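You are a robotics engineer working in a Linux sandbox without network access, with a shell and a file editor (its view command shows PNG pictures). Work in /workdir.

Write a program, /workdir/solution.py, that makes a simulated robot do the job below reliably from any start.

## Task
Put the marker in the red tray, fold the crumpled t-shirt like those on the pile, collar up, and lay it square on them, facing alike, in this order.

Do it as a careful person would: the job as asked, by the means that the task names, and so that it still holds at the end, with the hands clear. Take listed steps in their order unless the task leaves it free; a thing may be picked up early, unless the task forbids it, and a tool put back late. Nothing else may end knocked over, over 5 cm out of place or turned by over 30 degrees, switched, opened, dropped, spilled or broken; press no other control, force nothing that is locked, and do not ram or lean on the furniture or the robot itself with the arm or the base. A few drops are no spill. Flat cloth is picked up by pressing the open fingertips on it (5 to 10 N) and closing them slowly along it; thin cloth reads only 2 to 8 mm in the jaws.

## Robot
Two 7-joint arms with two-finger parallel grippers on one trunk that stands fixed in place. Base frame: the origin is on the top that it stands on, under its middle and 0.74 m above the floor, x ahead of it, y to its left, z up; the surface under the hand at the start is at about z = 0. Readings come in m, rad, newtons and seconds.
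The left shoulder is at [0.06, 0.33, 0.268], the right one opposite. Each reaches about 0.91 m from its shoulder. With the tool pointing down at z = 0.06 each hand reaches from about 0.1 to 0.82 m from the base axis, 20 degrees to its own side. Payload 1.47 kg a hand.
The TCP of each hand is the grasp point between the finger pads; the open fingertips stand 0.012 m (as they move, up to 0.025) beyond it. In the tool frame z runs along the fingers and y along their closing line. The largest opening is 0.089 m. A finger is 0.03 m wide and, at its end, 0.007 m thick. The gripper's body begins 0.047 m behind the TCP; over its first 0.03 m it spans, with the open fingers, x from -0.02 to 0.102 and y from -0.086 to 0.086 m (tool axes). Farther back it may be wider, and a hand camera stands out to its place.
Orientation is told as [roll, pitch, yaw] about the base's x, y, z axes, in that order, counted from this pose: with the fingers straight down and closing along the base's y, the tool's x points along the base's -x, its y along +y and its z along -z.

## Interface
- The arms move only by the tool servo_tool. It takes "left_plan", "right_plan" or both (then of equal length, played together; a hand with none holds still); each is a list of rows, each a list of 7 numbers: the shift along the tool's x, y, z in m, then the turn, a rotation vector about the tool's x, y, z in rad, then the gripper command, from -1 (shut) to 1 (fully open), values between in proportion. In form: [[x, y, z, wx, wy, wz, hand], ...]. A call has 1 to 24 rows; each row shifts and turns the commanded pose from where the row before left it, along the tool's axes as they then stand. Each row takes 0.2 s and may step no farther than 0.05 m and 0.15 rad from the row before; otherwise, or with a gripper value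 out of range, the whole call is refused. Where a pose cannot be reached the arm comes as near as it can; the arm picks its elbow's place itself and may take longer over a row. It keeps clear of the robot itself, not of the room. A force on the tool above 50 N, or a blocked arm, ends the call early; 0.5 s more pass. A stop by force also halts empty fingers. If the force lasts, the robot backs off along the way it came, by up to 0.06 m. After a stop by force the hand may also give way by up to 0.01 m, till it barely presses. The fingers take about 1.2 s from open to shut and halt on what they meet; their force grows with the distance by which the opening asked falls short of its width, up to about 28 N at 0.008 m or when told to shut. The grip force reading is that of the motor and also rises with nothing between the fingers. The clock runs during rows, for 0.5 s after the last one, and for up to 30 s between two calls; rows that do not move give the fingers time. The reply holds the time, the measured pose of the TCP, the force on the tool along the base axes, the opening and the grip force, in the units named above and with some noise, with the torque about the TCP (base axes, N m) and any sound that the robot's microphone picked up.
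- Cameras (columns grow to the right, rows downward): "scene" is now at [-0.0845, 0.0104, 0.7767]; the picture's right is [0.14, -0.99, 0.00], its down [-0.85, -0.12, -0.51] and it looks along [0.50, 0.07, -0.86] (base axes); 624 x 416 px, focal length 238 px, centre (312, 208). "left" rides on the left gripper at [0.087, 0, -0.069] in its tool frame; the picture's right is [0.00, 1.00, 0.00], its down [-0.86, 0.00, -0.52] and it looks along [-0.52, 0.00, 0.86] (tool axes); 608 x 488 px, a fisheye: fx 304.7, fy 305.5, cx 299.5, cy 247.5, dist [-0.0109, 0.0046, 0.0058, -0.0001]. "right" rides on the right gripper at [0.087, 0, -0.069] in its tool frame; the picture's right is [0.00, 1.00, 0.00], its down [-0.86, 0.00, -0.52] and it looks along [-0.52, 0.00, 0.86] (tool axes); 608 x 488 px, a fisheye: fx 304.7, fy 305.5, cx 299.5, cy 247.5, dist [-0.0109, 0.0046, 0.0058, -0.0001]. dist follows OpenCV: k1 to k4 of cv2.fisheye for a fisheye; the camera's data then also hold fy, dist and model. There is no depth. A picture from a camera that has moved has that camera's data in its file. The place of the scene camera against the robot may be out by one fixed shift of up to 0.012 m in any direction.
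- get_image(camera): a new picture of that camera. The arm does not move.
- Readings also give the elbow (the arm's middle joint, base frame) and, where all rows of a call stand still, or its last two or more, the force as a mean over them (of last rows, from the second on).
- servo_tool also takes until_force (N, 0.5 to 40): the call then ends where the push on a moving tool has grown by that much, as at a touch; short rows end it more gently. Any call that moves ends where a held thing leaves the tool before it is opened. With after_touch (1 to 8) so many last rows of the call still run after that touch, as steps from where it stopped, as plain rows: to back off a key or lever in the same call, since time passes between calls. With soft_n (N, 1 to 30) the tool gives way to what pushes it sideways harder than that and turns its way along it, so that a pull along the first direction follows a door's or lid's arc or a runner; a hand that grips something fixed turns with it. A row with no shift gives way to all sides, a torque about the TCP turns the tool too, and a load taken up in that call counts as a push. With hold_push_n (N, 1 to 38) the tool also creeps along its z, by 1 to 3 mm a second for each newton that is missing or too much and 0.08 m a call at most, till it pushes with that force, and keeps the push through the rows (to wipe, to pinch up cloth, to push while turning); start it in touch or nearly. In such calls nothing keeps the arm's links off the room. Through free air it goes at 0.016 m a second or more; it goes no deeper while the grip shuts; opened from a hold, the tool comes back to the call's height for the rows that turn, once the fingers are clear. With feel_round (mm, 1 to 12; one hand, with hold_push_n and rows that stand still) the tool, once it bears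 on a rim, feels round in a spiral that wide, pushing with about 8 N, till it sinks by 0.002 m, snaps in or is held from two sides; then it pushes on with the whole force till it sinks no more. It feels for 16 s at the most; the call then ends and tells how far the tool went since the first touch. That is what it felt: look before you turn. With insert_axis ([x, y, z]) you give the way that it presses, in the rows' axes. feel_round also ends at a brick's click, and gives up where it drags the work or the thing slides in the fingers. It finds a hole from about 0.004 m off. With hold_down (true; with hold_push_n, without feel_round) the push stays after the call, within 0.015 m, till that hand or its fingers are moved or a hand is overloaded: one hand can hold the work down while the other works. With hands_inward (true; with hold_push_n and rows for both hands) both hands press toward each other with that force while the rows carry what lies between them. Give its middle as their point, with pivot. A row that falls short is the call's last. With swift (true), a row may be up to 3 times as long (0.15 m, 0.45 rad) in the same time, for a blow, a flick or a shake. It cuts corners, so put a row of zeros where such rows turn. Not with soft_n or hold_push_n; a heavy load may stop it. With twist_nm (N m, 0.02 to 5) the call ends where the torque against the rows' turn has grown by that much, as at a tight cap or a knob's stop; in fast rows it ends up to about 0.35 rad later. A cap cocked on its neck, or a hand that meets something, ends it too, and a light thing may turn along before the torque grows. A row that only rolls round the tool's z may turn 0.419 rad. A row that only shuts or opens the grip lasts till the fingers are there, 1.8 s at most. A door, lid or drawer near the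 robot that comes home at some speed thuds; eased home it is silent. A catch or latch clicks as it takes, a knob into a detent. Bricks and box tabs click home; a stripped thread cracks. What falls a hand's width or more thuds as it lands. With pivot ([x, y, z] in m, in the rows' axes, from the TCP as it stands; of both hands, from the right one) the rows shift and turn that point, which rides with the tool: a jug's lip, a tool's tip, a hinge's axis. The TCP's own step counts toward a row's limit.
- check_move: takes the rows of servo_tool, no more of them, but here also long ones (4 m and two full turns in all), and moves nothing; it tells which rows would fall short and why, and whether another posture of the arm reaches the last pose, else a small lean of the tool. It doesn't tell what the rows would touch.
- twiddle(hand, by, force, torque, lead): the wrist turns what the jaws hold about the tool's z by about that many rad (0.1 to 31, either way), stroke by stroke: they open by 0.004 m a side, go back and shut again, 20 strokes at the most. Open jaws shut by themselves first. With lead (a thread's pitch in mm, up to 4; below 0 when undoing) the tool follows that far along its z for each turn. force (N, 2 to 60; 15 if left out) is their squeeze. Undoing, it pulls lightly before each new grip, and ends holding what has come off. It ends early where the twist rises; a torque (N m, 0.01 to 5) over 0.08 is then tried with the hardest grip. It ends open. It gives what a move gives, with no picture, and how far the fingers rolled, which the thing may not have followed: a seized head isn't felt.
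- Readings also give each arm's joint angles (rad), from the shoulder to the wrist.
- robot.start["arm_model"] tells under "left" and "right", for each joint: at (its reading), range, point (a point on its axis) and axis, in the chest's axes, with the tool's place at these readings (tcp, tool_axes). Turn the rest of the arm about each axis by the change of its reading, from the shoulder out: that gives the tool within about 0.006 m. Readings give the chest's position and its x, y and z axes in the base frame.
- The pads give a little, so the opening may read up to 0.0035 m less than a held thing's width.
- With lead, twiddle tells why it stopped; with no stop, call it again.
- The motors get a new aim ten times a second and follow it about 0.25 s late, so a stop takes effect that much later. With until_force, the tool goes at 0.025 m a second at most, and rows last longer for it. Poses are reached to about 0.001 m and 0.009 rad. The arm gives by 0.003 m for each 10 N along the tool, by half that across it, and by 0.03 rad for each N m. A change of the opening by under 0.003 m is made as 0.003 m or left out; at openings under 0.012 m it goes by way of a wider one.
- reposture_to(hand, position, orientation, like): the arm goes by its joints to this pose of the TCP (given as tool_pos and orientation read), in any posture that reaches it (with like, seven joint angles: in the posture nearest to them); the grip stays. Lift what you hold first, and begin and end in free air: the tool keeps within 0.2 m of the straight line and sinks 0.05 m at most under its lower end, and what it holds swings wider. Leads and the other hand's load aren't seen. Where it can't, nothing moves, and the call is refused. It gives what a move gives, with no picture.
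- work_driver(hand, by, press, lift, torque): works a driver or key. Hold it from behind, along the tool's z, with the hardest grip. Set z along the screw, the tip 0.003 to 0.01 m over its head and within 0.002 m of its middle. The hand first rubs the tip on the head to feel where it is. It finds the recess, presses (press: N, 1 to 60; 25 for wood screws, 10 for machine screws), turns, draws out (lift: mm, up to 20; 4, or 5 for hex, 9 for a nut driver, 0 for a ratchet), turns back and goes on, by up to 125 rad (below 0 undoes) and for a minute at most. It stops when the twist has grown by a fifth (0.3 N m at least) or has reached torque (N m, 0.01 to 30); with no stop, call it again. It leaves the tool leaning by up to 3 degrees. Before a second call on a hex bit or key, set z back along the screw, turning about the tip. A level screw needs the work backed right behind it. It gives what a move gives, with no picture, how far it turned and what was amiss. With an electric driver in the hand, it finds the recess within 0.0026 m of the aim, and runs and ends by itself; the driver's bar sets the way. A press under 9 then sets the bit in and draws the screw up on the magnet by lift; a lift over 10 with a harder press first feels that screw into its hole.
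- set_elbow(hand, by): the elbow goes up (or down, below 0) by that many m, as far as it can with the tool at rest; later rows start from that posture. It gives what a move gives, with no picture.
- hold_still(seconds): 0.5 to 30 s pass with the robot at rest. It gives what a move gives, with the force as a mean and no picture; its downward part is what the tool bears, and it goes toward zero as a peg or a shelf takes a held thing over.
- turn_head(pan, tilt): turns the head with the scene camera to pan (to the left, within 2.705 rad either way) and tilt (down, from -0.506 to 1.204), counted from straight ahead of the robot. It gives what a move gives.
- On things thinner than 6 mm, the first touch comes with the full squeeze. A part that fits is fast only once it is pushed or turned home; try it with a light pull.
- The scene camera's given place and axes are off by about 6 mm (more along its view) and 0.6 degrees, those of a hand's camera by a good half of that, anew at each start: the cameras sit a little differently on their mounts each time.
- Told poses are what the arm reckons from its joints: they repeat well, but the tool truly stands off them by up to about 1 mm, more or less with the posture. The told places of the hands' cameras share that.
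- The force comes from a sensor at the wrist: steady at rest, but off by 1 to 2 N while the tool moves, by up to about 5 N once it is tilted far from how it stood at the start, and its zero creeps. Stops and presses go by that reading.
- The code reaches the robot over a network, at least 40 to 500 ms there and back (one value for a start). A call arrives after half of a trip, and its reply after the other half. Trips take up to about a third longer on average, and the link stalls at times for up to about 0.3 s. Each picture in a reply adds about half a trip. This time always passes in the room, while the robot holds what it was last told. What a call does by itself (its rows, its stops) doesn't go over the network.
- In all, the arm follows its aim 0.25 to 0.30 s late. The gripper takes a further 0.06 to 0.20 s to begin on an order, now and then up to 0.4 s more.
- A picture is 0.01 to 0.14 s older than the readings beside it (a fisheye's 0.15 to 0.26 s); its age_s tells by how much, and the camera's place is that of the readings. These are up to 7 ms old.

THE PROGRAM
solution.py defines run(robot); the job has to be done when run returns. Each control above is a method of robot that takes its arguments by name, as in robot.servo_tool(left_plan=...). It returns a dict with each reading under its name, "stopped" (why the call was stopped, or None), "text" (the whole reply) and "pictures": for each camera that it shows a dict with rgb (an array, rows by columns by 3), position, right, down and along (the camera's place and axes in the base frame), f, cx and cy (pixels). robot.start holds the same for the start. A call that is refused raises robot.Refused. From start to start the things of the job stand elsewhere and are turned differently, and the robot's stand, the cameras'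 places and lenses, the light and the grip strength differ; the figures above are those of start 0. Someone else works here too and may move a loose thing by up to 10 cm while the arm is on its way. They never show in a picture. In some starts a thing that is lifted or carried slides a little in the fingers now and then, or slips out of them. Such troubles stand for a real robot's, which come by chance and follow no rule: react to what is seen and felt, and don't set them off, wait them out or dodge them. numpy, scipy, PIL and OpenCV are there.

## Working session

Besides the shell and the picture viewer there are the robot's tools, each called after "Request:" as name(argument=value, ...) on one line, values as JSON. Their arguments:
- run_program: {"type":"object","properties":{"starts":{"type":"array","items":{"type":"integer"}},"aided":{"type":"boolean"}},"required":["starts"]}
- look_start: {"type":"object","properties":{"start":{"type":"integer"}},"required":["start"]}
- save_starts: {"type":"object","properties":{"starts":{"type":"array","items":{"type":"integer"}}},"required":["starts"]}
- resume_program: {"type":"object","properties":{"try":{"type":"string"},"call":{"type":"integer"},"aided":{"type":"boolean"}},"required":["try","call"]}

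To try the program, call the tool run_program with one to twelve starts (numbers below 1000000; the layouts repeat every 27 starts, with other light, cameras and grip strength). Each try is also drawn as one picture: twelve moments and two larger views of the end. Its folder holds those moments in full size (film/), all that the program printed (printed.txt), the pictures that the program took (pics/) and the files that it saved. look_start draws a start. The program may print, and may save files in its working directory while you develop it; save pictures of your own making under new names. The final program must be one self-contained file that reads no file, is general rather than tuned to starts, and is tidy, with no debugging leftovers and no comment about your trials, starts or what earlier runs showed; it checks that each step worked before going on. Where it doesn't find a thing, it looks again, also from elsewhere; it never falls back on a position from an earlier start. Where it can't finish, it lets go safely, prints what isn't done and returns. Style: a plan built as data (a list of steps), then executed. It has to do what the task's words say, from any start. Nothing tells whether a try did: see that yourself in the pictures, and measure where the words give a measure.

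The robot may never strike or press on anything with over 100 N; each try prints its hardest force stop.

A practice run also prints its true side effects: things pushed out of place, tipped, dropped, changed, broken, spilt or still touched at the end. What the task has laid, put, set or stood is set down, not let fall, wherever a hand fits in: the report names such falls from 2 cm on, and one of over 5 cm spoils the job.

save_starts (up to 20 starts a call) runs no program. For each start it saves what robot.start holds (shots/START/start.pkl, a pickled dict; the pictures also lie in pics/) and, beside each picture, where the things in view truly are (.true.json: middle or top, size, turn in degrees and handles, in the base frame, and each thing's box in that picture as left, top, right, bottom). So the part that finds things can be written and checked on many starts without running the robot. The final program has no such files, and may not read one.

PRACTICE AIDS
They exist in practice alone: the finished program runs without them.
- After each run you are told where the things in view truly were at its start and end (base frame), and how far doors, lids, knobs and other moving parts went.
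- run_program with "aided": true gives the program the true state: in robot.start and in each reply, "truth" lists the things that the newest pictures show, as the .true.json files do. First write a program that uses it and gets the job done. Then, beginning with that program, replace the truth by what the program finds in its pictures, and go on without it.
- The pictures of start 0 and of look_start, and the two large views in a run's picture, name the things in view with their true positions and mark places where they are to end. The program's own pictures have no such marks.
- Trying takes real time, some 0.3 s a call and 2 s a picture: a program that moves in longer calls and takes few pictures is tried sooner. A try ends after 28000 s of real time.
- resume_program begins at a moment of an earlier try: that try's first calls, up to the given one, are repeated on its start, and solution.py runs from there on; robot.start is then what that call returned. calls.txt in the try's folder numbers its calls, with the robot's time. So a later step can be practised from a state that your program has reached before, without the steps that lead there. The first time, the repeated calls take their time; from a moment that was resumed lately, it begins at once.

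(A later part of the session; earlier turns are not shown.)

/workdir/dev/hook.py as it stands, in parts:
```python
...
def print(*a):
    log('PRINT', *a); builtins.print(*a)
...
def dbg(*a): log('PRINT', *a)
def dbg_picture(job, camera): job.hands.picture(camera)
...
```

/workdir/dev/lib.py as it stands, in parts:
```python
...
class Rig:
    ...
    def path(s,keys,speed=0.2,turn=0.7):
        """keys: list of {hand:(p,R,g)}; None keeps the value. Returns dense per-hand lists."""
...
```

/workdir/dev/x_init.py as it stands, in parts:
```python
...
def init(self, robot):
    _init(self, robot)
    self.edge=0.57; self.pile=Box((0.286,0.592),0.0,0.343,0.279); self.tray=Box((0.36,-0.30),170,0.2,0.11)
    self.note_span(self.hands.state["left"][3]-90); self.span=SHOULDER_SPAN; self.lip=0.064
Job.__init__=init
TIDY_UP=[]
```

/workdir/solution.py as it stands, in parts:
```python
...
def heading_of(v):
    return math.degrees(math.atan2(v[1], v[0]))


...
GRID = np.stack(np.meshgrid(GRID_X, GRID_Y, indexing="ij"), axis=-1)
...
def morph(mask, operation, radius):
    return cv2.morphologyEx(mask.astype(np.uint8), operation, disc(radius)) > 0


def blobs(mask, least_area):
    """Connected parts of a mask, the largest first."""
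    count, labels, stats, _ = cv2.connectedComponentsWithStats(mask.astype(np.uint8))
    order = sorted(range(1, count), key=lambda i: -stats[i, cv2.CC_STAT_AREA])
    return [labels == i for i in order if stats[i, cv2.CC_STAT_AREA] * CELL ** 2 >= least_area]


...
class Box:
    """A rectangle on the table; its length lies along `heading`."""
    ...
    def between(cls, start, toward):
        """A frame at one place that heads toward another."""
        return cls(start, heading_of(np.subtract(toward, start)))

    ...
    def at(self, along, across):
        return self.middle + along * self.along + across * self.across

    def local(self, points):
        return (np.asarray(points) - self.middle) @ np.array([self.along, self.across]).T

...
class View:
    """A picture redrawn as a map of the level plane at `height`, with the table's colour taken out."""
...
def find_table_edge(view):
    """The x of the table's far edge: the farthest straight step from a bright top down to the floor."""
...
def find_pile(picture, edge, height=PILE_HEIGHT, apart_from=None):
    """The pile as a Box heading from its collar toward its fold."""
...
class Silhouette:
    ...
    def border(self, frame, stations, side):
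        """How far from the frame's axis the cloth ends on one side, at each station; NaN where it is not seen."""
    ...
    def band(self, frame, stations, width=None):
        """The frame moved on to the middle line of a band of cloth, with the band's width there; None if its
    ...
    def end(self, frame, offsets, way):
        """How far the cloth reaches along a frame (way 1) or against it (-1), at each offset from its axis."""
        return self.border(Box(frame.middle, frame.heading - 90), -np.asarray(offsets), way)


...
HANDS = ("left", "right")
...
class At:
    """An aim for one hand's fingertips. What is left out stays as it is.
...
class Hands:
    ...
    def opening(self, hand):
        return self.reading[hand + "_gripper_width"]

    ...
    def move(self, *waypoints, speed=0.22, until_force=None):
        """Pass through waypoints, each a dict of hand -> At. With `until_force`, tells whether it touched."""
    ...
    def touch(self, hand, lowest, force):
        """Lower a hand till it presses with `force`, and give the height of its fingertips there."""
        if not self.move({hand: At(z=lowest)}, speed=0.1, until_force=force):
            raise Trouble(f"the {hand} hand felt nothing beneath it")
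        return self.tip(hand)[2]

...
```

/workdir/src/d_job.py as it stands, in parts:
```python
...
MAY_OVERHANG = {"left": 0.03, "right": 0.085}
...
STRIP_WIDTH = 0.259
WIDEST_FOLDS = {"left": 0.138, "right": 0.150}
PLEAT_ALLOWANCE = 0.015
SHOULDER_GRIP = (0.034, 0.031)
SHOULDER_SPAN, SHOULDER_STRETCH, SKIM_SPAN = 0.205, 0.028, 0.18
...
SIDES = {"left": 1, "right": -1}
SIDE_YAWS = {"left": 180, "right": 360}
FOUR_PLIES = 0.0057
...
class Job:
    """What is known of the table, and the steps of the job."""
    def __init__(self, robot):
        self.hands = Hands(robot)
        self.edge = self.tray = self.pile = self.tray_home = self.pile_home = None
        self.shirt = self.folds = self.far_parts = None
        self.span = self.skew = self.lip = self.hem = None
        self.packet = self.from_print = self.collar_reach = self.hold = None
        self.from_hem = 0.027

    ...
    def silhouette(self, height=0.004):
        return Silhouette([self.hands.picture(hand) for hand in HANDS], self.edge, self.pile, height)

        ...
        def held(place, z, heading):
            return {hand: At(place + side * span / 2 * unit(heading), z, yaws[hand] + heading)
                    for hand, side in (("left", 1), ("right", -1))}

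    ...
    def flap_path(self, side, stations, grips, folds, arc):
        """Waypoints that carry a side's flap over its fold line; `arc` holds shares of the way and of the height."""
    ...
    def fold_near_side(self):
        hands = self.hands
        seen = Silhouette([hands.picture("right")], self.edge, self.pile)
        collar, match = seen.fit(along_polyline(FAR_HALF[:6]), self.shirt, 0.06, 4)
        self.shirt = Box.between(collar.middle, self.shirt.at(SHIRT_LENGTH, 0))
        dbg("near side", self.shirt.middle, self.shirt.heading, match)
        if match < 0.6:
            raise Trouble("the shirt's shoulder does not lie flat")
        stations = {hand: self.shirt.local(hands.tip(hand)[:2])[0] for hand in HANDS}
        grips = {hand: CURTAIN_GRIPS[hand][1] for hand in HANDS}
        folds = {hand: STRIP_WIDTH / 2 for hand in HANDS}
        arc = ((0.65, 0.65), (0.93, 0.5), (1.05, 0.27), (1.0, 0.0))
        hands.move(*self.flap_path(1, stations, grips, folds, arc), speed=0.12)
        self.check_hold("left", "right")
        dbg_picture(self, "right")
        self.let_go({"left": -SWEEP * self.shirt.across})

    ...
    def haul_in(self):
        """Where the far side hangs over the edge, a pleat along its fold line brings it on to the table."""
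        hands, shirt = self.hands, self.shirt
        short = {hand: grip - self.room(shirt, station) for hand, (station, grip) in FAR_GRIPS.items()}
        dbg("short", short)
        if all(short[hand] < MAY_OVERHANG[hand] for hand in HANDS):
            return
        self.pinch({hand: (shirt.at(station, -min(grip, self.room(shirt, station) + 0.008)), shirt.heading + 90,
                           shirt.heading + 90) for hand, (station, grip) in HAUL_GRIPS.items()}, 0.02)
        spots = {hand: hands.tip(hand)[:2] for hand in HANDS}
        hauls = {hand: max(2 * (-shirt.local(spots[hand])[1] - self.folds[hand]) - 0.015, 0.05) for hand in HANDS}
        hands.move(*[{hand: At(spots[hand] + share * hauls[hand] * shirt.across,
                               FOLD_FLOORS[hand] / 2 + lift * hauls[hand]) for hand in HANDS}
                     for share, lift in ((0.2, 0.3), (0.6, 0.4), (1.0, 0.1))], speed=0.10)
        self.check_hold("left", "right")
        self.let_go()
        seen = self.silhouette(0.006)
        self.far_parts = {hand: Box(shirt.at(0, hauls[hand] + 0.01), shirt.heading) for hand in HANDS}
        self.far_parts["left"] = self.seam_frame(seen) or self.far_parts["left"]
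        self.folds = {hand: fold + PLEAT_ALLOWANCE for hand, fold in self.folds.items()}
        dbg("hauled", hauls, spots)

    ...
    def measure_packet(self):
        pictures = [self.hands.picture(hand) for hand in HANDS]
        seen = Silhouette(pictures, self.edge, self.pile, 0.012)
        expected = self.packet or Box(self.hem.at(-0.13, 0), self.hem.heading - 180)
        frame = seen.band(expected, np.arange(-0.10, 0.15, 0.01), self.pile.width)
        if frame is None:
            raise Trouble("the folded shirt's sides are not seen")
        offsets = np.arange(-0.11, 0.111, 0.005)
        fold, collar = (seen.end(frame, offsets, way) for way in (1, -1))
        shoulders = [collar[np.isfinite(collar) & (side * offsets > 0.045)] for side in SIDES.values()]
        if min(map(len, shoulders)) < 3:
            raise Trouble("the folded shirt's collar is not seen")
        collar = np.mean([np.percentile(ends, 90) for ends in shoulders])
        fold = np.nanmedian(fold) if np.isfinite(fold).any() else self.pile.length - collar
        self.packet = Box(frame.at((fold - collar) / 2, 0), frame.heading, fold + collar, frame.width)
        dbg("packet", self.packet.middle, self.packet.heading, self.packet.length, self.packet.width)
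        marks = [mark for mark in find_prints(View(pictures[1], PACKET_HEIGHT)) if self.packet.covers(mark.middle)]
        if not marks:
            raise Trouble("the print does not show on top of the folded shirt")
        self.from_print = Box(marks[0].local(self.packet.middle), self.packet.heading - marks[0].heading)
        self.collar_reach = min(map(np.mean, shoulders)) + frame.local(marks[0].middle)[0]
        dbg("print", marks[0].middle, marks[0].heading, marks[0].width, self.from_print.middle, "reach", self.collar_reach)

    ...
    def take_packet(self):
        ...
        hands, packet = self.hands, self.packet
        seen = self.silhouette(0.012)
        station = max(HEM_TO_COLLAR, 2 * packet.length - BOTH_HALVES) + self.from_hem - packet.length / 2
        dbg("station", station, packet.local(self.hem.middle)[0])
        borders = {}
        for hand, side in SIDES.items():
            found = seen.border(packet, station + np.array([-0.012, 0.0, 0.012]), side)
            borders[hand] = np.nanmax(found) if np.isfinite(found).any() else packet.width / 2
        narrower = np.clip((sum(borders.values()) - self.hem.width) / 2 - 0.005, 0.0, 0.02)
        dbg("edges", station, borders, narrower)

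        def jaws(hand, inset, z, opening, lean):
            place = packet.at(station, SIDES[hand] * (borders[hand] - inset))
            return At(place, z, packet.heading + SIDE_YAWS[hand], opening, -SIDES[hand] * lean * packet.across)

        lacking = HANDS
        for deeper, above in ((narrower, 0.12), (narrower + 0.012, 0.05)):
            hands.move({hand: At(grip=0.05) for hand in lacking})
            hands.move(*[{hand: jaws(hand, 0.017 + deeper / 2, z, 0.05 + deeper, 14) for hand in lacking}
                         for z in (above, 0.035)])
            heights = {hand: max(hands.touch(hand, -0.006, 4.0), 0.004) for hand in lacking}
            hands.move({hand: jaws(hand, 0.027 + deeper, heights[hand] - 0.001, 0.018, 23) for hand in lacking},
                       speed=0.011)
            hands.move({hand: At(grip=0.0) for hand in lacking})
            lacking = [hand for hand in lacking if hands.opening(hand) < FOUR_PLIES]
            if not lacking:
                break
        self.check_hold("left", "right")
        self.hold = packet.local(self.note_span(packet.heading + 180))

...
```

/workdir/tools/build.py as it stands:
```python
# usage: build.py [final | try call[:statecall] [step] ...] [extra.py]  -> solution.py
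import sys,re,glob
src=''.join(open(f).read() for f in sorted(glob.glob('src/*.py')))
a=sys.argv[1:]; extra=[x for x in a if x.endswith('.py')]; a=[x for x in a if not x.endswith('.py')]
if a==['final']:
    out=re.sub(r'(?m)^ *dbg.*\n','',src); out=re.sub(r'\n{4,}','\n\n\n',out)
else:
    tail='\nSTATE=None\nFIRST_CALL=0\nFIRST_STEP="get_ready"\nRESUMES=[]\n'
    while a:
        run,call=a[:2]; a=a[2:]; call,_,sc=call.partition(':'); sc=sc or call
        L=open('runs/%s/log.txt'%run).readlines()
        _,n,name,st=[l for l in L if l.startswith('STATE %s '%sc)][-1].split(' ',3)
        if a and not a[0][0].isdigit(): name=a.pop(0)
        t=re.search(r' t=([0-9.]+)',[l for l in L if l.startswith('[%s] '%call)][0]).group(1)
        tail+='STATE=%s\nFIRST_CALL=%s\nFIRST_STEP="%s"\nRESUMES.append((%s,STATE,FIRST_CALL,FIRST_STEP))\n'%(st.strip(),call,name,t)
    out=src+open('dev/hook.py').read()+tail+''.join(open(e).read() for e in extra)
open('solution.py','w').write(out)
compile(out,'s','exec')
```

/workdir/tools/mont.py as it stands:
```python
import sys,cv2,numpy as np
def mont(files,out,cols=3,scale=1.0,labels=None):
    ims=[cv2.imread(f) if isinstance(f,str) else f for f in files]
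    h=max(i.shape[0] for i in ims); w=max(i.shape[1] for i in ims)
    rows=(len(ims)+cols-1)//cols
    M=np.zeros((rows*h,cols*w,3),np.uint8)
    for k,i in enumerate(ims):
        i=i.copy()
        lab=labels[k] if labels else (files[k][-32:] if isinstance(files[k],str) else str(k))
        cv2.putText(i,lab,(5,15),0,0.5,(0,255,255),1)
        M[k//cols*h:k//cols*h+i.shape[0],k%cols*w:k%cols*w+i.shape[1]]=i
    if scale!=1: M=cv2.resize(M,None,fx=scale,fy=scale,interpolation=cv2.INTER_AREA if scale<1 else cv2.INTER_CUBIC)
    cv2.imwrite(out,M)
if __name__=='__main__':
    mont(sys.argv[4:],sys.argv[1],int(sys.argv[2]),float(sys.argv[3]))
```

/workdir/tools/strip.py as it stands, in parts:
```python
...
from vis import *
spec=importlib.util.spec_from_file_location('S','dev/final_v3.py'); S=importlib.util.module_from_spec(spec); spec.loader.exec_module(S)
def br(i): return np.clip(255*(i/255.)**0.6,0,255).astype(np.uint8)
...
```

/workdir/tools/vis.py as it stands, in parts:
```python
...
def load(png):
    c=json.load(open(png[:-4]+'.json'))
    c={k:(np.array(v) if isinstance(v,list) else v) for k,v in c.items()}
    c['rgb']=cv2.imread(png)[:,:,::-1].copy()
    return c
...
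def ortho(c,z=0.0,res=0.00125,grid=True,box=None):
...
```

View /workdir/v/m1.png

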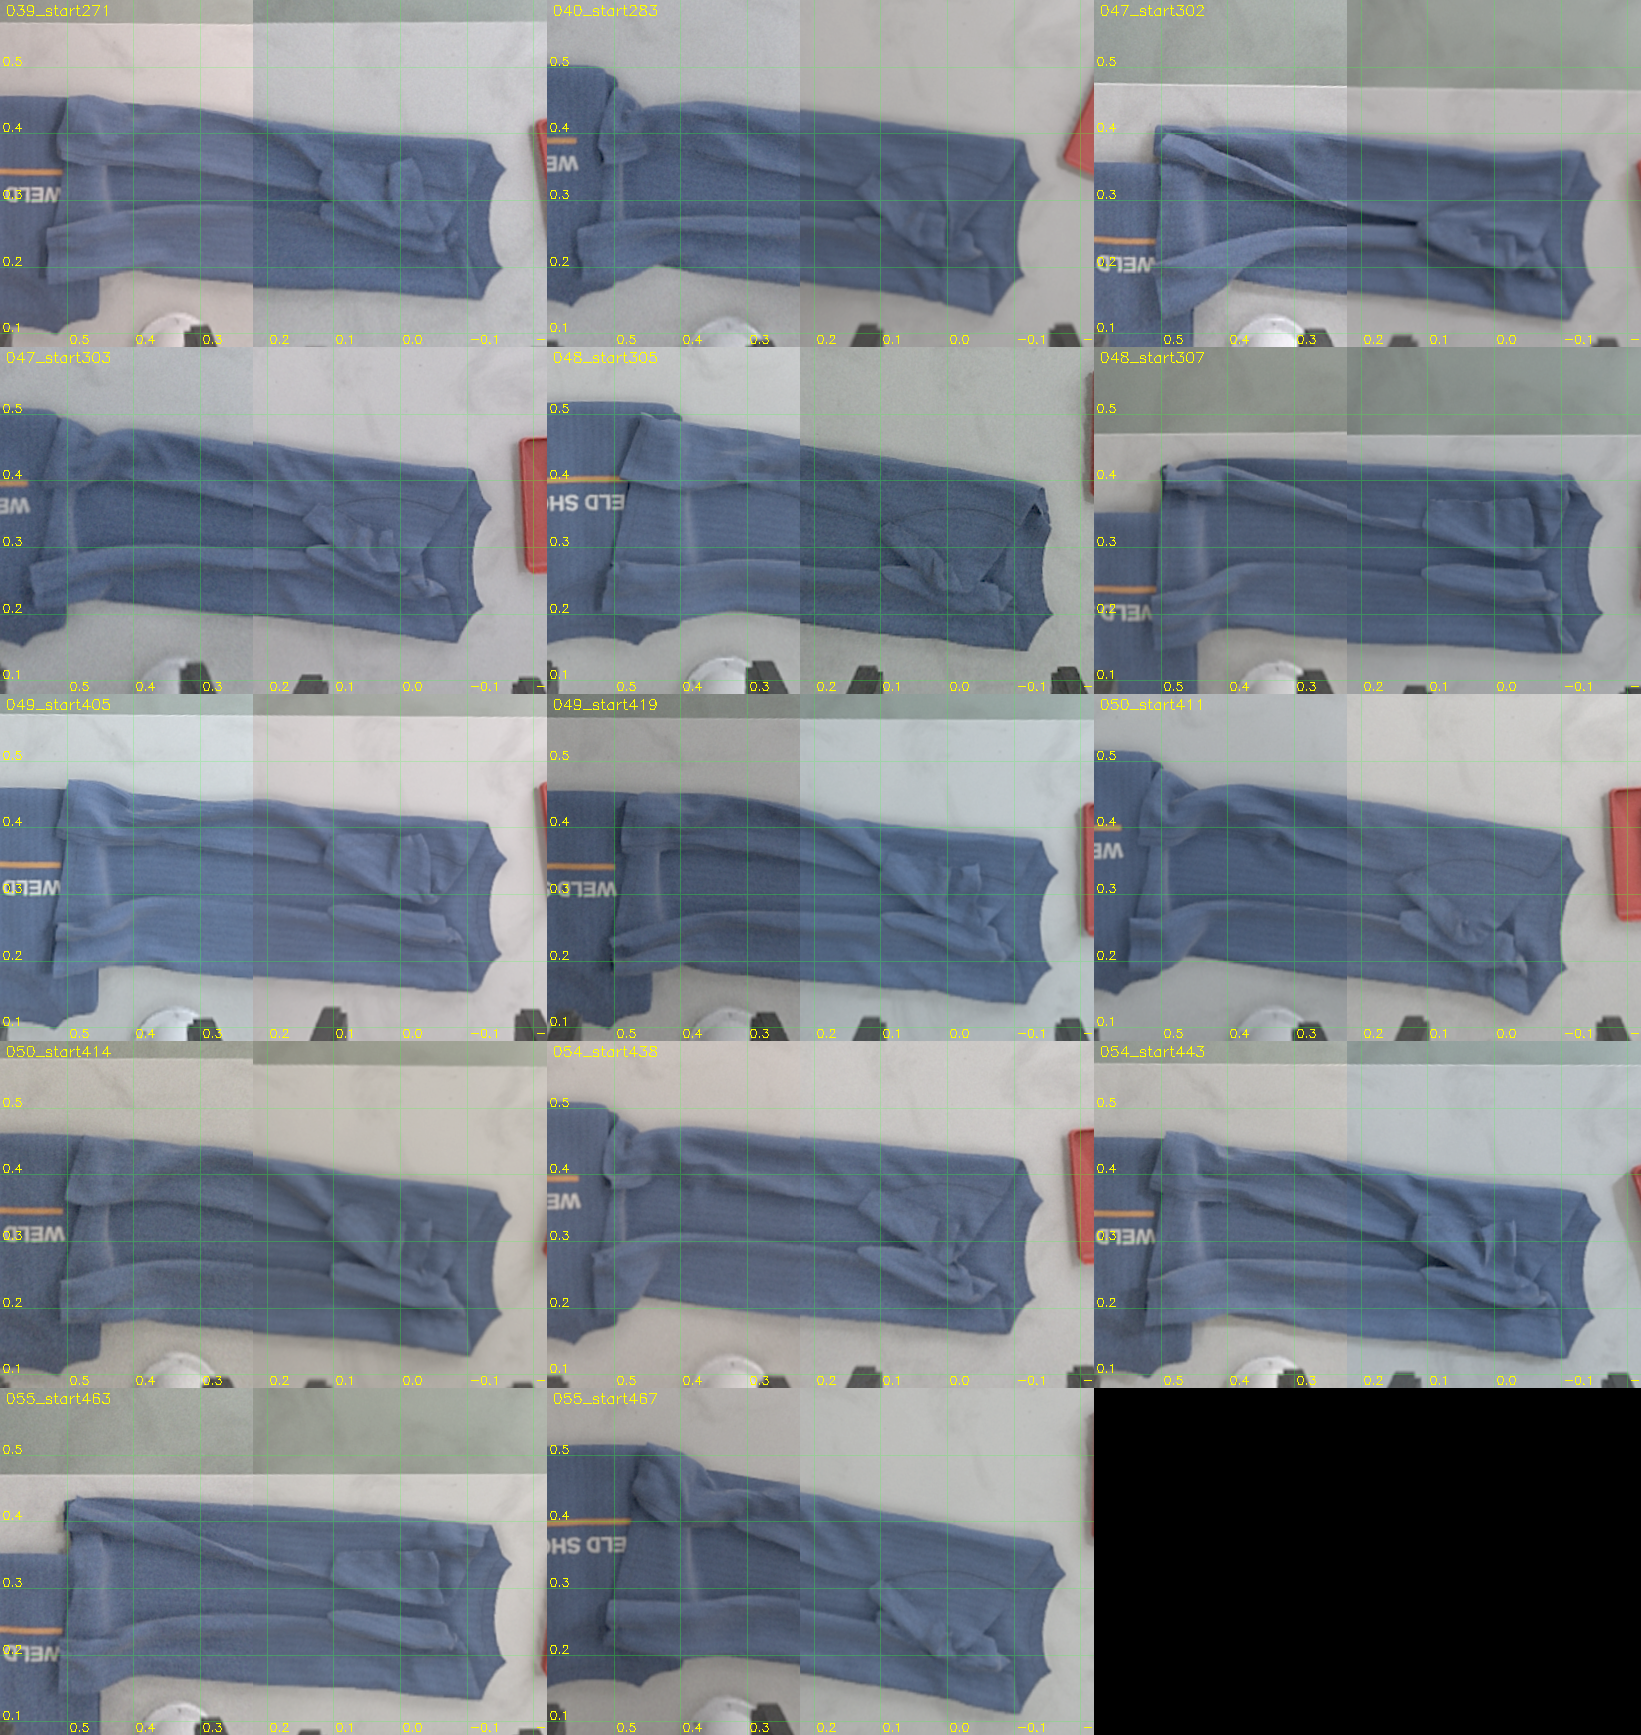

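```bash
cd /workdir && cp src/d_job.py dev/d_job_v12.txt && python3 - <<'E'
p='src/d_job.py'; s=open(p).read()
def rep(a,b):
    global s
    assert s.count(a)==1,(a,s.count(a)); s=s.replace(a,b)
rep('''WIDEST_FOLDS = {"left": 0.138, "right": 0.150}
PLEAT_ALLOWANCE = 0.015
''','''NEAR_FOLDS = {"left": 0.130, "right": 0.125}
WIDEST_FOLDS = {"left": 0.138, "right": 0.150}
PLEAT_ALLOWANCE, OVERHANG_SHARE = 0.015, 0.15
''')
rep('''        folds = {hand: STRIP_WIDTH / 2 for hand in HANDS}
        arc = ((0.65, 0.65), (0.93, 0.5), (1.05, 0.27), (1.0, 0.0))
        hands.move(*self.flap_path(1, stations, grips, folds, arc), speed=0.12)''','''        arc = ((0.65, 0.65), (0.93, 0.5), (1.05, 0.27), (1.0, 0.0))
        hands.move(*self.flap_path(1, stations, grips, NEAR_FOLDS, arc), speed=0.12)''')
rep('''        if all(short[hand] < MAY_OVERHANG[hand] for hand in HANDS):
            return
''','''        if all(short[hand] < MAY_OVERHANG[hand] for hand in HANDS):
            self.folds = {hand: fold + OVERHANG_SHARE * max(short[hand], 0.0) for hand, fold in self.folds.items()}
            return
''')
rep('''        self.packet = self.from_print = self.collar_reach = self.hold = None
''','''        self.packet = self.from_print = self.collar_reach = self.ledges = self.hold = None
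''')
rep('''        dbg("packet", self.packet.middle, self.packet.heading, self.packet.length, self.packet.width)
''','''        # Where the lower half lies wider than the upper one, the outline steps out behind the shoulder.
        stations = np.array([0.038, 0.095]) - self.packet.length / 2
        self.ledges = {hand: np.nan_to_num(np.diff(seen.border(self.packet, stations, side))[0])
                       for hand, side in SIDES.items()}
        dbg("packet", self.packet.middle, self.packet.heading, self.packet.length, self.packet.width, self.ledges)
''')
rep('''        narrower = np.clip((sum(borders.values()) - self.hem.width) / 2 - 0.005, 0.0, 0.02)
        dbg("edges", station, borders, narrower)

        def jaws(hand, inset, z, opening, lean):
            place = packet.at(station, SIDES[hand] * (borders[hand] - inset))
            return At(place, z, packet.heading + SIDE_YAWS[hand], opening, -SIDES[hand] * lean * packet.across)

        lacking = HANDS
        for deeper, above in ((narrower, 0.12), (narrower + 0.012, 0.05)):
            hands.move({hand: At(grip=0.05) for hand in lacking})
            hands.move(*[{hand: jaws(hand, 0.017 + deeper / 2, z, 0.05 + deeper, 14) for hand in lacking}
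                         for z in (above, 0.035)])
            heights = {hand: max(hands.touch(hand, -0.006, 4.0), 0.004) for hand in lacking}
            hands.move({hand: jaws(hand, 0.027 + deeper, heights[hand] - 0.001, 0.018, 23) for hand in lacking},
                       speed=0.011)
            hands.move({hand: At(grip=0.0) for hand in lacking})
            lacking = [hand for hand in lacking if hands.opening(hand) < FOUR_PLIES]
''','''        overlap = (sum(borders.values()) - self.hem.width) / 2
        deeper = {hand: np.clip(max(overlap, self.ledges[hand]) - 0.005, 0.0, 0.02) for hand in HANDS}
        dbg("edges", station, borders, deeper)

        def jaws(hand, inset, z, opening, lean):
            place = packet.at(station, SIDES[hand] * (borders[hand] - inset))
            return At(place, z, packet.heading + SIDE_YAWS[hand], opening, -SIDES[hand] * lean * packet.across)

        lacking = HANDS
        for above in (0.12, 0.05):
            hands.move({hand: At(grip=0.05) for hand in lacking})
            hands.move(*[{hand: jaws(hand, 0.017 + deeper[hand] / 2, z, 0.05 + deeper[hand], 14) for hand in lacking}
                         for z in (above, 0.035)])
            heights = {hand: max(hands.touch(hand, -0.006, 4.0), 0.004) for hand in lacking}
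            dbg_picture(self, "right")
            hands.move({hand: jaws(hand, 0.027 + deeper[hand], heights[hand] - 0.001, 0.018, 23) for hand in lacking},
                       speed=0.011)
            hands.move({hand: At(grip=0.0) for hand in lacking})
            dbg_picture(self, "right")
            lacking = [hand for hand in lacking if hands.opening(hand) < FOUR_PLIES]
            deeper = {hand: deeper[hand] + 0.012 for hand in lacking}
''')
open(p,'w').write(s)
E
python3 tools/build.py final && cp solution.py dev/cand.py && cat > tools/mkstate.py <<'E'
import sys,glob,importlib.util; sys.path.insert(0,'tools')
from vis import *
spec=importlib.util.spec_from_file_location('S','dev/cand.py'); S=importlib.util.module_from_spec(spec); spec.loader.exec_module(S)
r='runs/055_start467/pics/'; L=lambda n: load(r+n+'.png')
edge=S.find_table_edge(S.View(L('004_left'))); pile=S.find_pile(L('027_left'),edge)
job=S.Job.__new__(S.Job); job.edge=edge; job.pile=pile; job.packet=None
class H:
    def picture(s,h): return L(s.p[h=='right'])
job.hands=H(); job.hands.p=('092_left','093_right')
seen=job.silhouette(0.008); held=np.array([0.38,-0.14]); np_=np
lying = S.blobs(S.morph(seen.cloth & (S.GRID[..., 1] > held[1] + 0.16), cv2.MORPH_OPEN, 0.02), 0.02)
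rough = S.Box.between(held, S.GRID[lying[0]].mean(axis=0))
reach = np.percentile(rough.local(S.GRID[lying[0]])[:, 0], 97)
lower = seen.band(S.Box(rough.at(reach - 0.05, 0), rough.heading), np.arange(-0.07, 0.02, 0.008))
axis = S.Box(lower.middle, S.heading_of(lower.middle - held))
ends = seen.end(axis, np.arange(-0.09, 0.091, 0.01), 1)
job.hem = S.Box(axis.at(np.nanmedian(ends), 0), axis.heading, width=lower.width)
job.hands.p=('099_left','100_right'); job.measure_packet()
job.hands.p=('105_left','106_right'); job.measure_packet()
job.pile_home=S.find_pile(L('108_left'),edge+0.15,S.PILE_HEIGHT,job.packet)
job.pile=S.find_pile(L('117_left'),edge+0.15,S.PILE_HEIGHT,job.packet)
out='\nFIRST_STEP="take_packet"; FIRST_CALL=92\n_init=Job.__init__\ndef init(self, robot):\n    _init(self, robot)\n'
for k,v in vars(job).items():
    if k=='hands': continue
    if isinstance(v,S.Box): t='Box(%s,%r,%r,%r)'%(v.middle.tolist(),float(v.heading),float(v.length),float(v.width))
    elif isinstance(v,dict): t=repr({a:float(b) for a,b in v.items()})
    else: t=repr(float(v))
    out+='    self.%s=%s\n'%(k,t)
out+='Job.__init__=init\nTIDY_UP=[]\n'
open('dev/x_467.py','w').write(out); print(out)
E
python3 tools/mkstate.py && python3 tools/build.py dev/x_467.py
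```

```text
FIRST_STEP="take_packet"; FIRST_CALL=92
_init=Job.__init__
def init(self, robot):
    _init(self, robot)
    self.edge=0.6293765933543145
    self.pile=Box([0.39400000000000046, 0.4100000000000008],0.0,0.3440000000000003,0.28800000000000026)
    self.packet=Box([0.3682804959577904, 0.08018432833130905],-82.86704608098638,0.344,0.2777666666666667)
    self.hem=Box([0.3587823254585256, 0.2069995015175858],93.49905836076204,0.0,0.29425)
    self.ledges={'left': -0.00899999999999998, 'right': 0.02500000000000001}
    self.from_print=Box([-0.04869170873782253, -0.012446502770186791],4.770508776539813,0.0,0.0)
    self.collar_reach=0.2140966047411795
    self.pile_home=Box([0.3397710471885853, 0.5423480198863905],1.0912163257598877,0.34611527555198907,0.277682964909178)
Job.__init__=init
TIDY_UP=[]
```

Request:
resume_program(try="055_start467", call=92)

```text
start 467: the program ran to its end; ended at 227 s after 21 calls; force stops 0; side effects: shirt pile was pushed out of place; picture: runs/056_start467/film.png
truly, at the start (base frame, m): marker middle [0.554, 0.329, 0.01], turned 90.0 degrees; red tray top [0.474, -0.277, 0.004], turned 89.0 degrees; blue work t-shirt middle [0.402, 0.104, 0.02], its own corners (two of the hem, then the upper outer ends) [[0.478, -0.149, 0.01], [0.417, 0.045, 0.001], [0.383, 0.145, 0.02], [0.412, -0.161, 0.006]], the middle of its top edge [0.374, 0.058, 0.002], 25% lying open; red tray middle [0.474, -0.277, 0.013], turned 89.0 degrees; folded blue t-shirt middle [0.326, 0.539, 0.029], turned 91.0 degrees; folded blue t-shirt middle [0.321, 0.533, 0.01], turned 89.0 degrees
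truly, at the end (base frame, m): marker middle [0.467, -0.276, 0.014], turned 178.0 degrees; red tray top [0.474, -0.277, 0.004], turned 89.0 degrees; blue work t-shirt middle [0.4, 0.408, 0.054], its own corners (two of the hem, then the upper outer ends) [[0.271, 0.334, 0.046], [0.271, 0.46, 0.046], [0.395, 0.52, 0.06], [0.339, 0.354, 0.055]], the middle of its top edge [0.233, 0.44, 0.041], 27% lying open; folded blue t-shirt middle [0.38, 0.416, 0.029], turned 90.0 degrees; folded blue t-shirt middle [0.374, 0.411, 0.01], turned 88.0 degrees
Done: the marker is in the tray, and the shirt lies folded on the pile.
```

```bash
cd /workdir; grep -v STATE runs/056_start467/log.txt | cut -c1-170; python3 - <<'E'
import sys,glob; sys.path.insert(0,'tools')
from vis import *
def br(i): return np.clip(255*(i/255.)**0.6,0,255).astype(np.uint8)
fs=sorted(glob.glob('runs/056_start467/pics/*.png')); print(fs)
ims=[];lab=[]
for f in fs[2:]:
    p=load(f); im=p['rgb'] if f!=fs[-1] else ortho(p,0.048,res=0.001,box=[0.19,0.59,0.16,0.66])
    ims.append(cv2.resize(br(im),(600,480))); lab.append(os.path.basename(f))
mont(ims,'v/m1.png',3,1,labels=lab)
E
```

```text
[93] pic c093_left 0.188
[94] pic c094_right 0.229
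PRINT station -0.07699999999999999 -0.12701311919520195
PRINT edges -0.07699999999999999 {'left': np.float64(0.14), 'right': np.float64(0.14200000000000002)} {'left': np.float64(0.0), 'right': np.float64(0.02)}
[95] servo_tool rows=1 t=190.3 real=5 
      l [0.4178, 0.419, 0.4451] [-0.0, 4.0, -180.0] F [0.0, -0.1, 0.0] w 0.0496 q [-0.33, -0.35, 0.06, 1.78, 0.04, 1.65, -0.27] E 0.0119
      r [0.3794, -0.0305, 0.4447] [-0.0, 3.0, -180.0] F [0.0, 0.4, 0.4] w 0.0496 q [0.94, -0.1, -0.15, 1.53, -0.05, 1.67, 0.78] E 0.0799
[96] servo_tool rows=15 t=193.9 real=8 
      l [0.4878, 0.171, 0.0609] [14.0, 0.0, 97.0] F [-0.1, -0.1, 0.3] w 0.0496 q [0.04, 0.37, 0.28, 2.06, 0.01, 0.94, -1.13] E 0.213
      r [0.2388, 0.1401, 0.058] [14.0, -0.0, -83.0] F [-0.3, 0.1, 0.9] w 0.0696 q [1.3, 0.32, -0.04, 2.19, -0.41, 0.56, -0.09] E 0.1001
[97] servo_tool rows=3 t=196.2 real=22 stopped in row 3 (left hand): the force on the tool changed by as much as was asked; the commanded pose now lies on the row's line,
      l [0.4877, 0.1714, 0.0295] [14.0, 0.0, 97.0] F [0.0, -0.4, 0.9] w 0.0496 q [0.05, 0.44, 0.27, 2.08, -0.01, 0.86, -1.13] E 0.2289
[98] servo_tool rows=2 t=198.4 real=48 stopped in row 2 (right hand): the force on the tool changed by as much as was asked; the commanded pose now lies on the row's line
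      r [0.2391, 0.1394, 0.0274] [14.0, -0.0, -83.0] F [-0.2, -0.3, 2.0] w 0.0696 q [1.31, 0.4, -0.05, 2.2, -0.45, 0.49, -0.04] E 0.1051
[99] pic c099_right 0.23
[100] servo_tool rows=10 t=201.7 real=106 
      l [0.4818, 0.1713, 0.0289] [23.0, 0.0, 97.0] F [1.4, -0.8, 4.3] w 0.0178 q [0.03, 0.52, 0.28, 1.94, 0.02, 1.05, -1.16] E 0.2499
      r [0.2535, 0.145, 0.0289] [23.0, 0.0, -83.0] F [-1.4, -1.9, 9.2] w 0.0189 q [1.45, 0.42, -0.2, 2.19, -0.7, 0.46, 0.21] E 0.0898
[101] servo_tool rows=1 t=203.0 real=130 
      l [0.481, 0.1704, 0.0302] [23.0, 0.0, 97.0] F [-1.2, -0.7, 8.1] w 0.0067 q [0.03, 0.53, 0.28, 1.94, 0.03, 1.07, -1.17] E 0.2501
      r [0.2556, 0.1452, 0.0301] [23.0, 0.0, -83.0] F [-0.2, -0.1, 8.2] w 0.0115 q [1.44, 0.42, -0.19, 2.18, -0.69, 0.47, 0.19] E 0.0909
[102] pic c102_right 0.22
[103] servo_tool rows=14 t=206.5 real=186 
      l [0.4941, -0.0034, 0.3532] [7.0, -6.0, 112.0] F [-1.7, -0.5, -0.6] w 0.0063 q [0.42, 0.46, 0.32, 1.07, -0.08, 1.79, -0.47] E 0.212
      r [0.2986, -0.0843, 0.3535] [-8.0, 10.0, -69.0] F [2.5, 0.9, -0.2] w 0.01 q [1.44, -0.51, -0.59, 2.08, -0.06, 1.53, -1.03] E 0.0749
[104] pic c104_scene 0.036
[105] servo_tool rows=19 t=211.0 real=249 
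      l [0.584, 0.5302, 0.3384] [13.0, -3.0, 180.0] F [-0.1, -1.1, -0.1] w 0.0059 q [-0.36, 0.48, -0.14, 1.07, 0.23, 1.75, -0.46] E 0.227
      r [0.5765, 0.2958, 0.3321] [46.0, -13.0, -5.0] F [-0.6, 0.9, 1.6] w 0.0096 q [1.07, 0.81, -0.5, 0.96, 0.97, 0.81, -2.76] E 0.1989
[106] pic c106_scene 0.023
[107] servo_tool rows=12 t=214.1 real=293 
      l [0.4393, 0.5312, 0.1976] [15.0, -15.0, 178.0] F [-0.2, -1.4, -0.1] w 0.0059 q [-0.36, 0.18, -0.19, 1.88, 0.12, 1.44, -0.59] E 0.154
      r [0.4371, 0.3026, 0.197] [25.0, 9.0, 2.0] F [0.6, 1.5, 0.4] w 0.0092 q [1.17, 0.88, -0.47, 0.99, 0.82, 1.2, -2.52] E 0.1827
[108] servo_tool rows=10 t=216.6 real=330 
      l [0.3081, 0.5339, 0.0783] [23.0, 0.0, -180.0] F [0.5, -0.7, 0.7] w 0.0059 q [-0.51, 0.0, -0.34, 2.51, 0.33, 0.96, -1.08] E 0.095
      r [0.3088, 0.3029, 0.0796] [23.0, 0.0, 0.0] F [0.3, -0.1, 3.1] w 0.0092 q [1.58, 0.75, -0.51, 1.62, 0.86, 0.62, -2.54] E 0.082
[109] servo_tool rows=1 t=218.2 real=347 
      l [0.3081, 0.5339, 0.0783] [23.0, 0.0, -180.0] F [0.0, -0.5, 0.0] w 0.05 q [-0.51, 0.0, -0.34, 2.51, 0.32, 0.96, -1.08] E 0.095
      r [0.3079, 0.3024, 0.0788] [23.0, 0.0, 0.0] F [-0.3, 0.4, 1.0] w 0.0492 q [1.58, 0.74, -0.5, 1.62, 0.86, 0.61, -2.54] E 0.082
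[110] servo_tool rows=15 t=221.8 real=360 
      l [0.3677, 0.5076, 0.3195] [6.0, 1.0, -180.0] F [-0.1, -0.3, 0.2] w 0.05 q [-0.43, -0.38, -0.13, 2.15, 0.05, 1.42, -0.56] E 0.002
      r [0.359, 0.168, 0.3196] [3.0, 5.0, -67.0] F [-0.1, 0.3, 0.3] w 0.0492 q [1.8, 0.44, -1.02, 1.44, 0.44, 1.38, -1.2] E 0.0701
[111] servo_tool rows=15 t=225.3 real=362 
      l [0.3989, 0.4389, 0.4445] [0.0, 2.0, -180.0] F [-0.2, 0.1, -0.2] w 0.05 q [-0.36, -0.36, 0.03, 1.78, 0.02, 1.69, -0.33] E 0.0091
      r [0.3787, -0.0307, 0.4457] [-0.0, 3.0, 180.0] F [0.2, 0.1, 0.2] w 0.0492 q [2.35, 0.44, -1.99, 1.52, 0.39, 1.75, 0.42] E 0.0179
[112] servo_tool rows=1 t=226.6 real=364 
      l [0.4118, 0.4095, 0.4449] [-0.0, 4.0, -180.0] F [-0.1, -0.1, 0.1] w 0.0888 q [-0.34, -0.38, 0.08, 1.8, 0.04, 1.65, -0.26] E 0.0052
[113] pic c113_left 0.19
PRINT pile [0.395 0.41 ] 0.0 0.3460000000000003 0.28000000000000025
PRINT laid [ 0.0008 -0.0006] 0.09800190661211161 stack [0.001 0.   ] 0.0020000000000000018 -0.008000000000000007
PRINT Done: the marker is in the tray, and the shirt lies folded on the pile.
['runs/056_start467/pics/118_left.png', 'runs/056_start467/pics/119_left.png', 'runs/056_start467/pics/120_right.png', 'runs/056_start467/pics/126_right.png', 'runs/056_start467/pics/129_right.png', 'runs/056_start467/pics/131_scene.png', 'runs/056_start467/pics/133_scene.png', 'runs/056_start467/pics/141_left.png']
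```

View /workdir/v/m1.png

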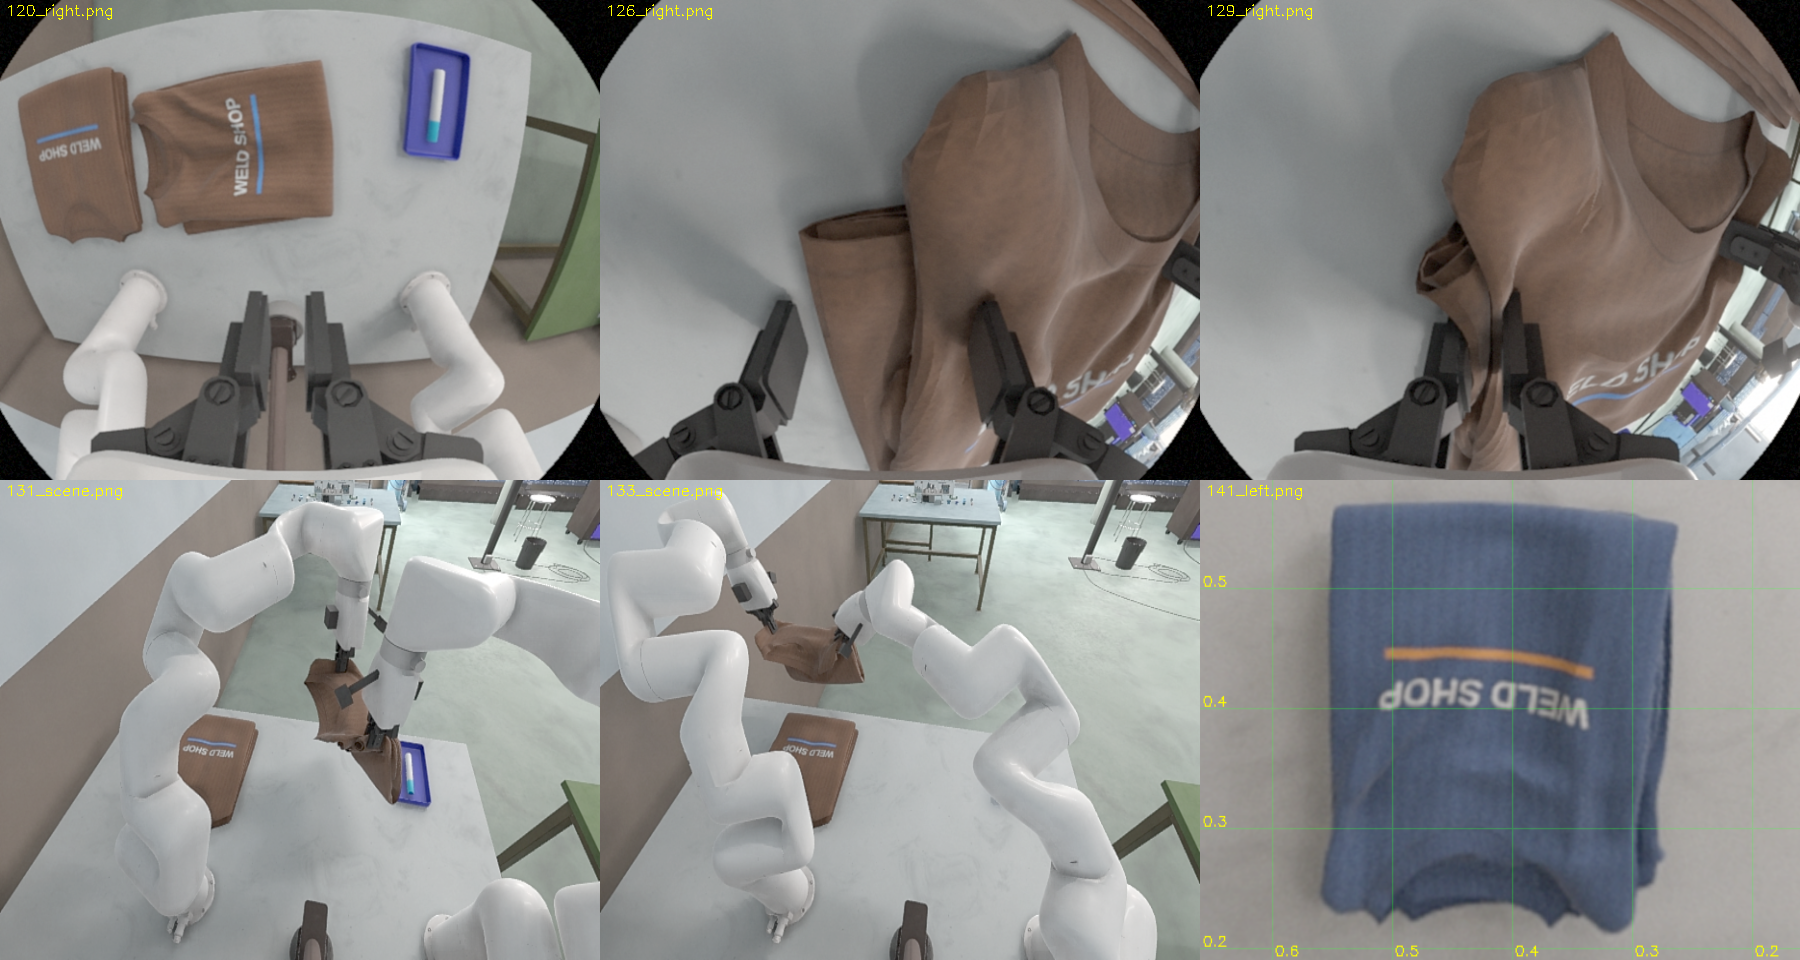

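```bash
cd /workdir && python3 tools/build.py final && cp solution.py dev/final_v4.py && grep -c dbg solution.py; awk 'length>120' solution.py | wc -l; diff dev/final_v3.py solution.py; sed -i 's/final_v3/final_v4/' tools/fin3.py tools/strip.py tools/step.py
```

```text
0
0
590a591
> NEAR_FOLDS = {"left": 0.130, "right": 0.125}
592c593
< PLEAT_ALLOWANCE = 0.015
---
> PLEAT_ALLOWANCE, OVERHANG_SHARE = 0.015, 0.15
623c624
<         self.packet = self.from_print = self.collar_reach = self.hold = None
---
>         self.packet = self.from_print = self.collar_reach = self.ledges = self.hold = None
943d943
<         folds = {hand: STRIP_WIDTH / 2 for hand in HANDS}
945c945
<         hands.move(*self.flap_path(1, stations, grips, folds, arc), speed=0.12)
---
>         hands.move(*self.flap_path(1, stations, grips, NEAR_FOLDS, arc), speed=0.12)
978a979
>             self.folds = {hand: fold + OVERHANG_SHARE * max(short[hand], 0.0) for hand, fold in self.folds.items()}
1092a1094,1097
>         # Where the lower half lies wider than the upper one, the outline steps out behind the shoulder.
>         stations = np.array([0.038, 0.095]) - self.packet.length / 2
>         self.ledges = {hand: np.nan_to_num(np.diff(seen.border(self.packet, stations, side))[0])
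>                        for hand, side in SIDES.items()}
1134c1139,1140
<         narrower = np.clip((sum(borders.values()) - self.hem.width) / 2 - 0.005, 0.0, 0.02)
---
>         overlap = (sum(borders.values()) - self.hem.width) / 2
>         deeper = {hand: np.clip(max(overlap, self.ledges[hand]) - 0.005, 0.0, 0.02) for hand in HANDS}
1141c1147
<         for deeper, above in ((narrower, 0.12), (narrower + 0.012, 0.05)):
---
>         for above in (0.12, 0.05):
1143c1149
<             hands.move(*[{hand: jaws(hand, 0.017 + deeper / 2, z, 0.05 + deeper, 14) for hand in lacking}
---
>             hands.move(*[{hand: jaws(hand, 0.017 + deeper[hand] / 2, z, 0.05 + deeper[hand], 14) for hand in lacking}
1146c1152
<             hands.move({hand: jaws(hand, 0.027 + deeper, heights[hand] - 0.001, 0.018, 23) for hand in lacking},
---
>             hands.move({hand: jaws(hand, 0.027 + deeper[hand], heights[hand] - 0.001, 0.018, 23) for hand in lacking},
1149a1156
>             deeper = {hand: deeper[hand] + 0.012 for hand in lacking}
```

Request:
run_program(starts=[486,502])

```text
start 486: the program ran to its end; ended at 346 s after 144 calls; force stops 0; side effects: none; picture: runs/057_start486/film.png
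truly, at the start (base frame, m): marker middle [0.509, 0.446, 0.01], turned 91.0 degrees; red tray top [0.375, -0.202, 0.004], turned 98.0 degrees; blue work t-shirt middle [0.352, 0.154, 0.02], its own corners (two of the hem, then the upper outer ends) [[0.428, -0.099, 0.01], [0.367, 0.095, 0.001], [0.333, 0.195, 0.02], [0.362, -0.111, 0.006]], the middle of its top edge [0.324, 0.108, 0.002], 25% lying open; folded blue t-shirt middle [0.276, 0.589, 0.029], turned 91.0 degrees; folded blue t-shirt middle [0.271, 0.583, 0.01], turned 89.0 degrees; red tray middle [0.375, -0.202, 0.013], turned 98.0 degrees
truly, at the end (base frame, m): marker middle [0.385, -0.209, 0.014], turned -173.0 degrees; red tray top [0.375, -0.203, 0.004], turned 98.0 degrees; blue work t-shirt middle [0.285, 0.579, 0.053], its own corners (two of the hem, then the upper outer ends) [[0.148, 0.514, 0.046], [0.148, 0.649, 0.049], [0.286, 0.708, 0.063], [0.259, 0.551, 0.044]], the middle of its top edge [0.11, 0.577, 0.041], 29% lying open; red tray middle [0.375, -0.203, 0.013], turned 98.0 degrees; folded blue t-shirt middle [0.269, 0.586, 0.029], turned 90.0 degrees; folded blue t-shirt middle [0.269, 0.582, 0.01], turned 88.0 degrees
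Done: the marker is in the tray, and the shirt lies folded on the pile.

start 502: the program ran to its end; ended at 327 s after 139 calls; force stops 0; side effects: none; picture: runs/057_start502/film.png
truly, at the start (base frame, m): marker middle [0.531, 0.441, 0.01], turned 84.0 degrees; red tray top [0.39, -0.193, 0.004], turned 89.0 degrees; blue work t-shirt middle [0.352, 0.154, 0.02], its own corners (two of the hem, then the upper outer ends) [[0.428, -0.099, 0.01], [0.367, 0.095, 0.001], [0.333, 0.195, 0.02], [0.362, -0.111, 0.006]], the middle of its top edge [0.324, 0.108, 0.002], 25% lying open; red tray middle [0.39, -0.193, 0.013], turned 89.0 degrees; folded blue t-shirt middle [0.276, 0.589, 0.029], turned 91.0 degrees; folded blue t-shirt middle [0.271, 0.583, 0.01], turned 89.0 degrees
truly, at the end (base frame, m): marker middle [0.394, -0.199, 0.014], turned 179.0 degrees; red tray top [0.39, -0.192, 0.004], turned 89.0 degrees; blue work t-shirt middle [0.312, 0.605, 0.053], its own corners (two of the hem, then the upper outer ends) [[0.178, 0.551, 0.045], [0.186, 0.639, 0.049], [0.302, 0.749, 0.056], [0.283, 0.553, 0.071]], the middle of its top edge [0.132, 0.593, 0.041], 28% lying open; red tray middle [0.39, -0.192, 0.013], turned 89.0 degrees; folded blue t-shirt middle [0.286, 0.593, 0.029], turned 93.0 degrees; folded blue t-shirt middle [0.28, 0.589, 0.01], turned 90.0 degrees
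Done: the marker is in the tray, and the shirt lies folded on the pile.
```

```bash
cd /workdir && python3 tools/strip.py 057_start486 057_start502 && python3 tools/fin3.py 057_start486 057_start502
```

```text
057_start486 edge 0.570      hd 85.7 folds R 132 L 138 short {'left': -8, 'right': 59}
   near0 [135. 128. 120. 118. 125. 121.  nan  nan  nan]
   near  [119. 112. 106. 106. 113. 108.  nan  nan  nan] 
   far   [154. 157. 160. 166. 161. 145.  nan  nan  nan] 
   width [273. 269. 266. 272. 274. 253.  nan  nan  nan]
057_start502 edge 0.576      hd 95.9 folds R 150 L 138 short {'left': -111, 'right': 43}
   near0 [112.  99.  80.  68.  51.  33.  nan  nan  nan]
   near  [110.  95.  78.  66.  49.  31.  nan  nan  nan] 
   far   [162. 177. 200. 221. 225. 225.  nan  nan  nan] 
   width [272. 272. 278. 287. 274. 256.  nan  nan  nan]
057_start486 skims 1 pile 0.346 x 0.280, stack 0.344 x 0.290 heading 0.0 print [ 0.051 -0.017] -2.0
057_start502 skims 0 pile 0.350 x 0.284, stack 0.356 x 0.293 heading 0.9 print [ 0.054 -0.012] -0.3
```

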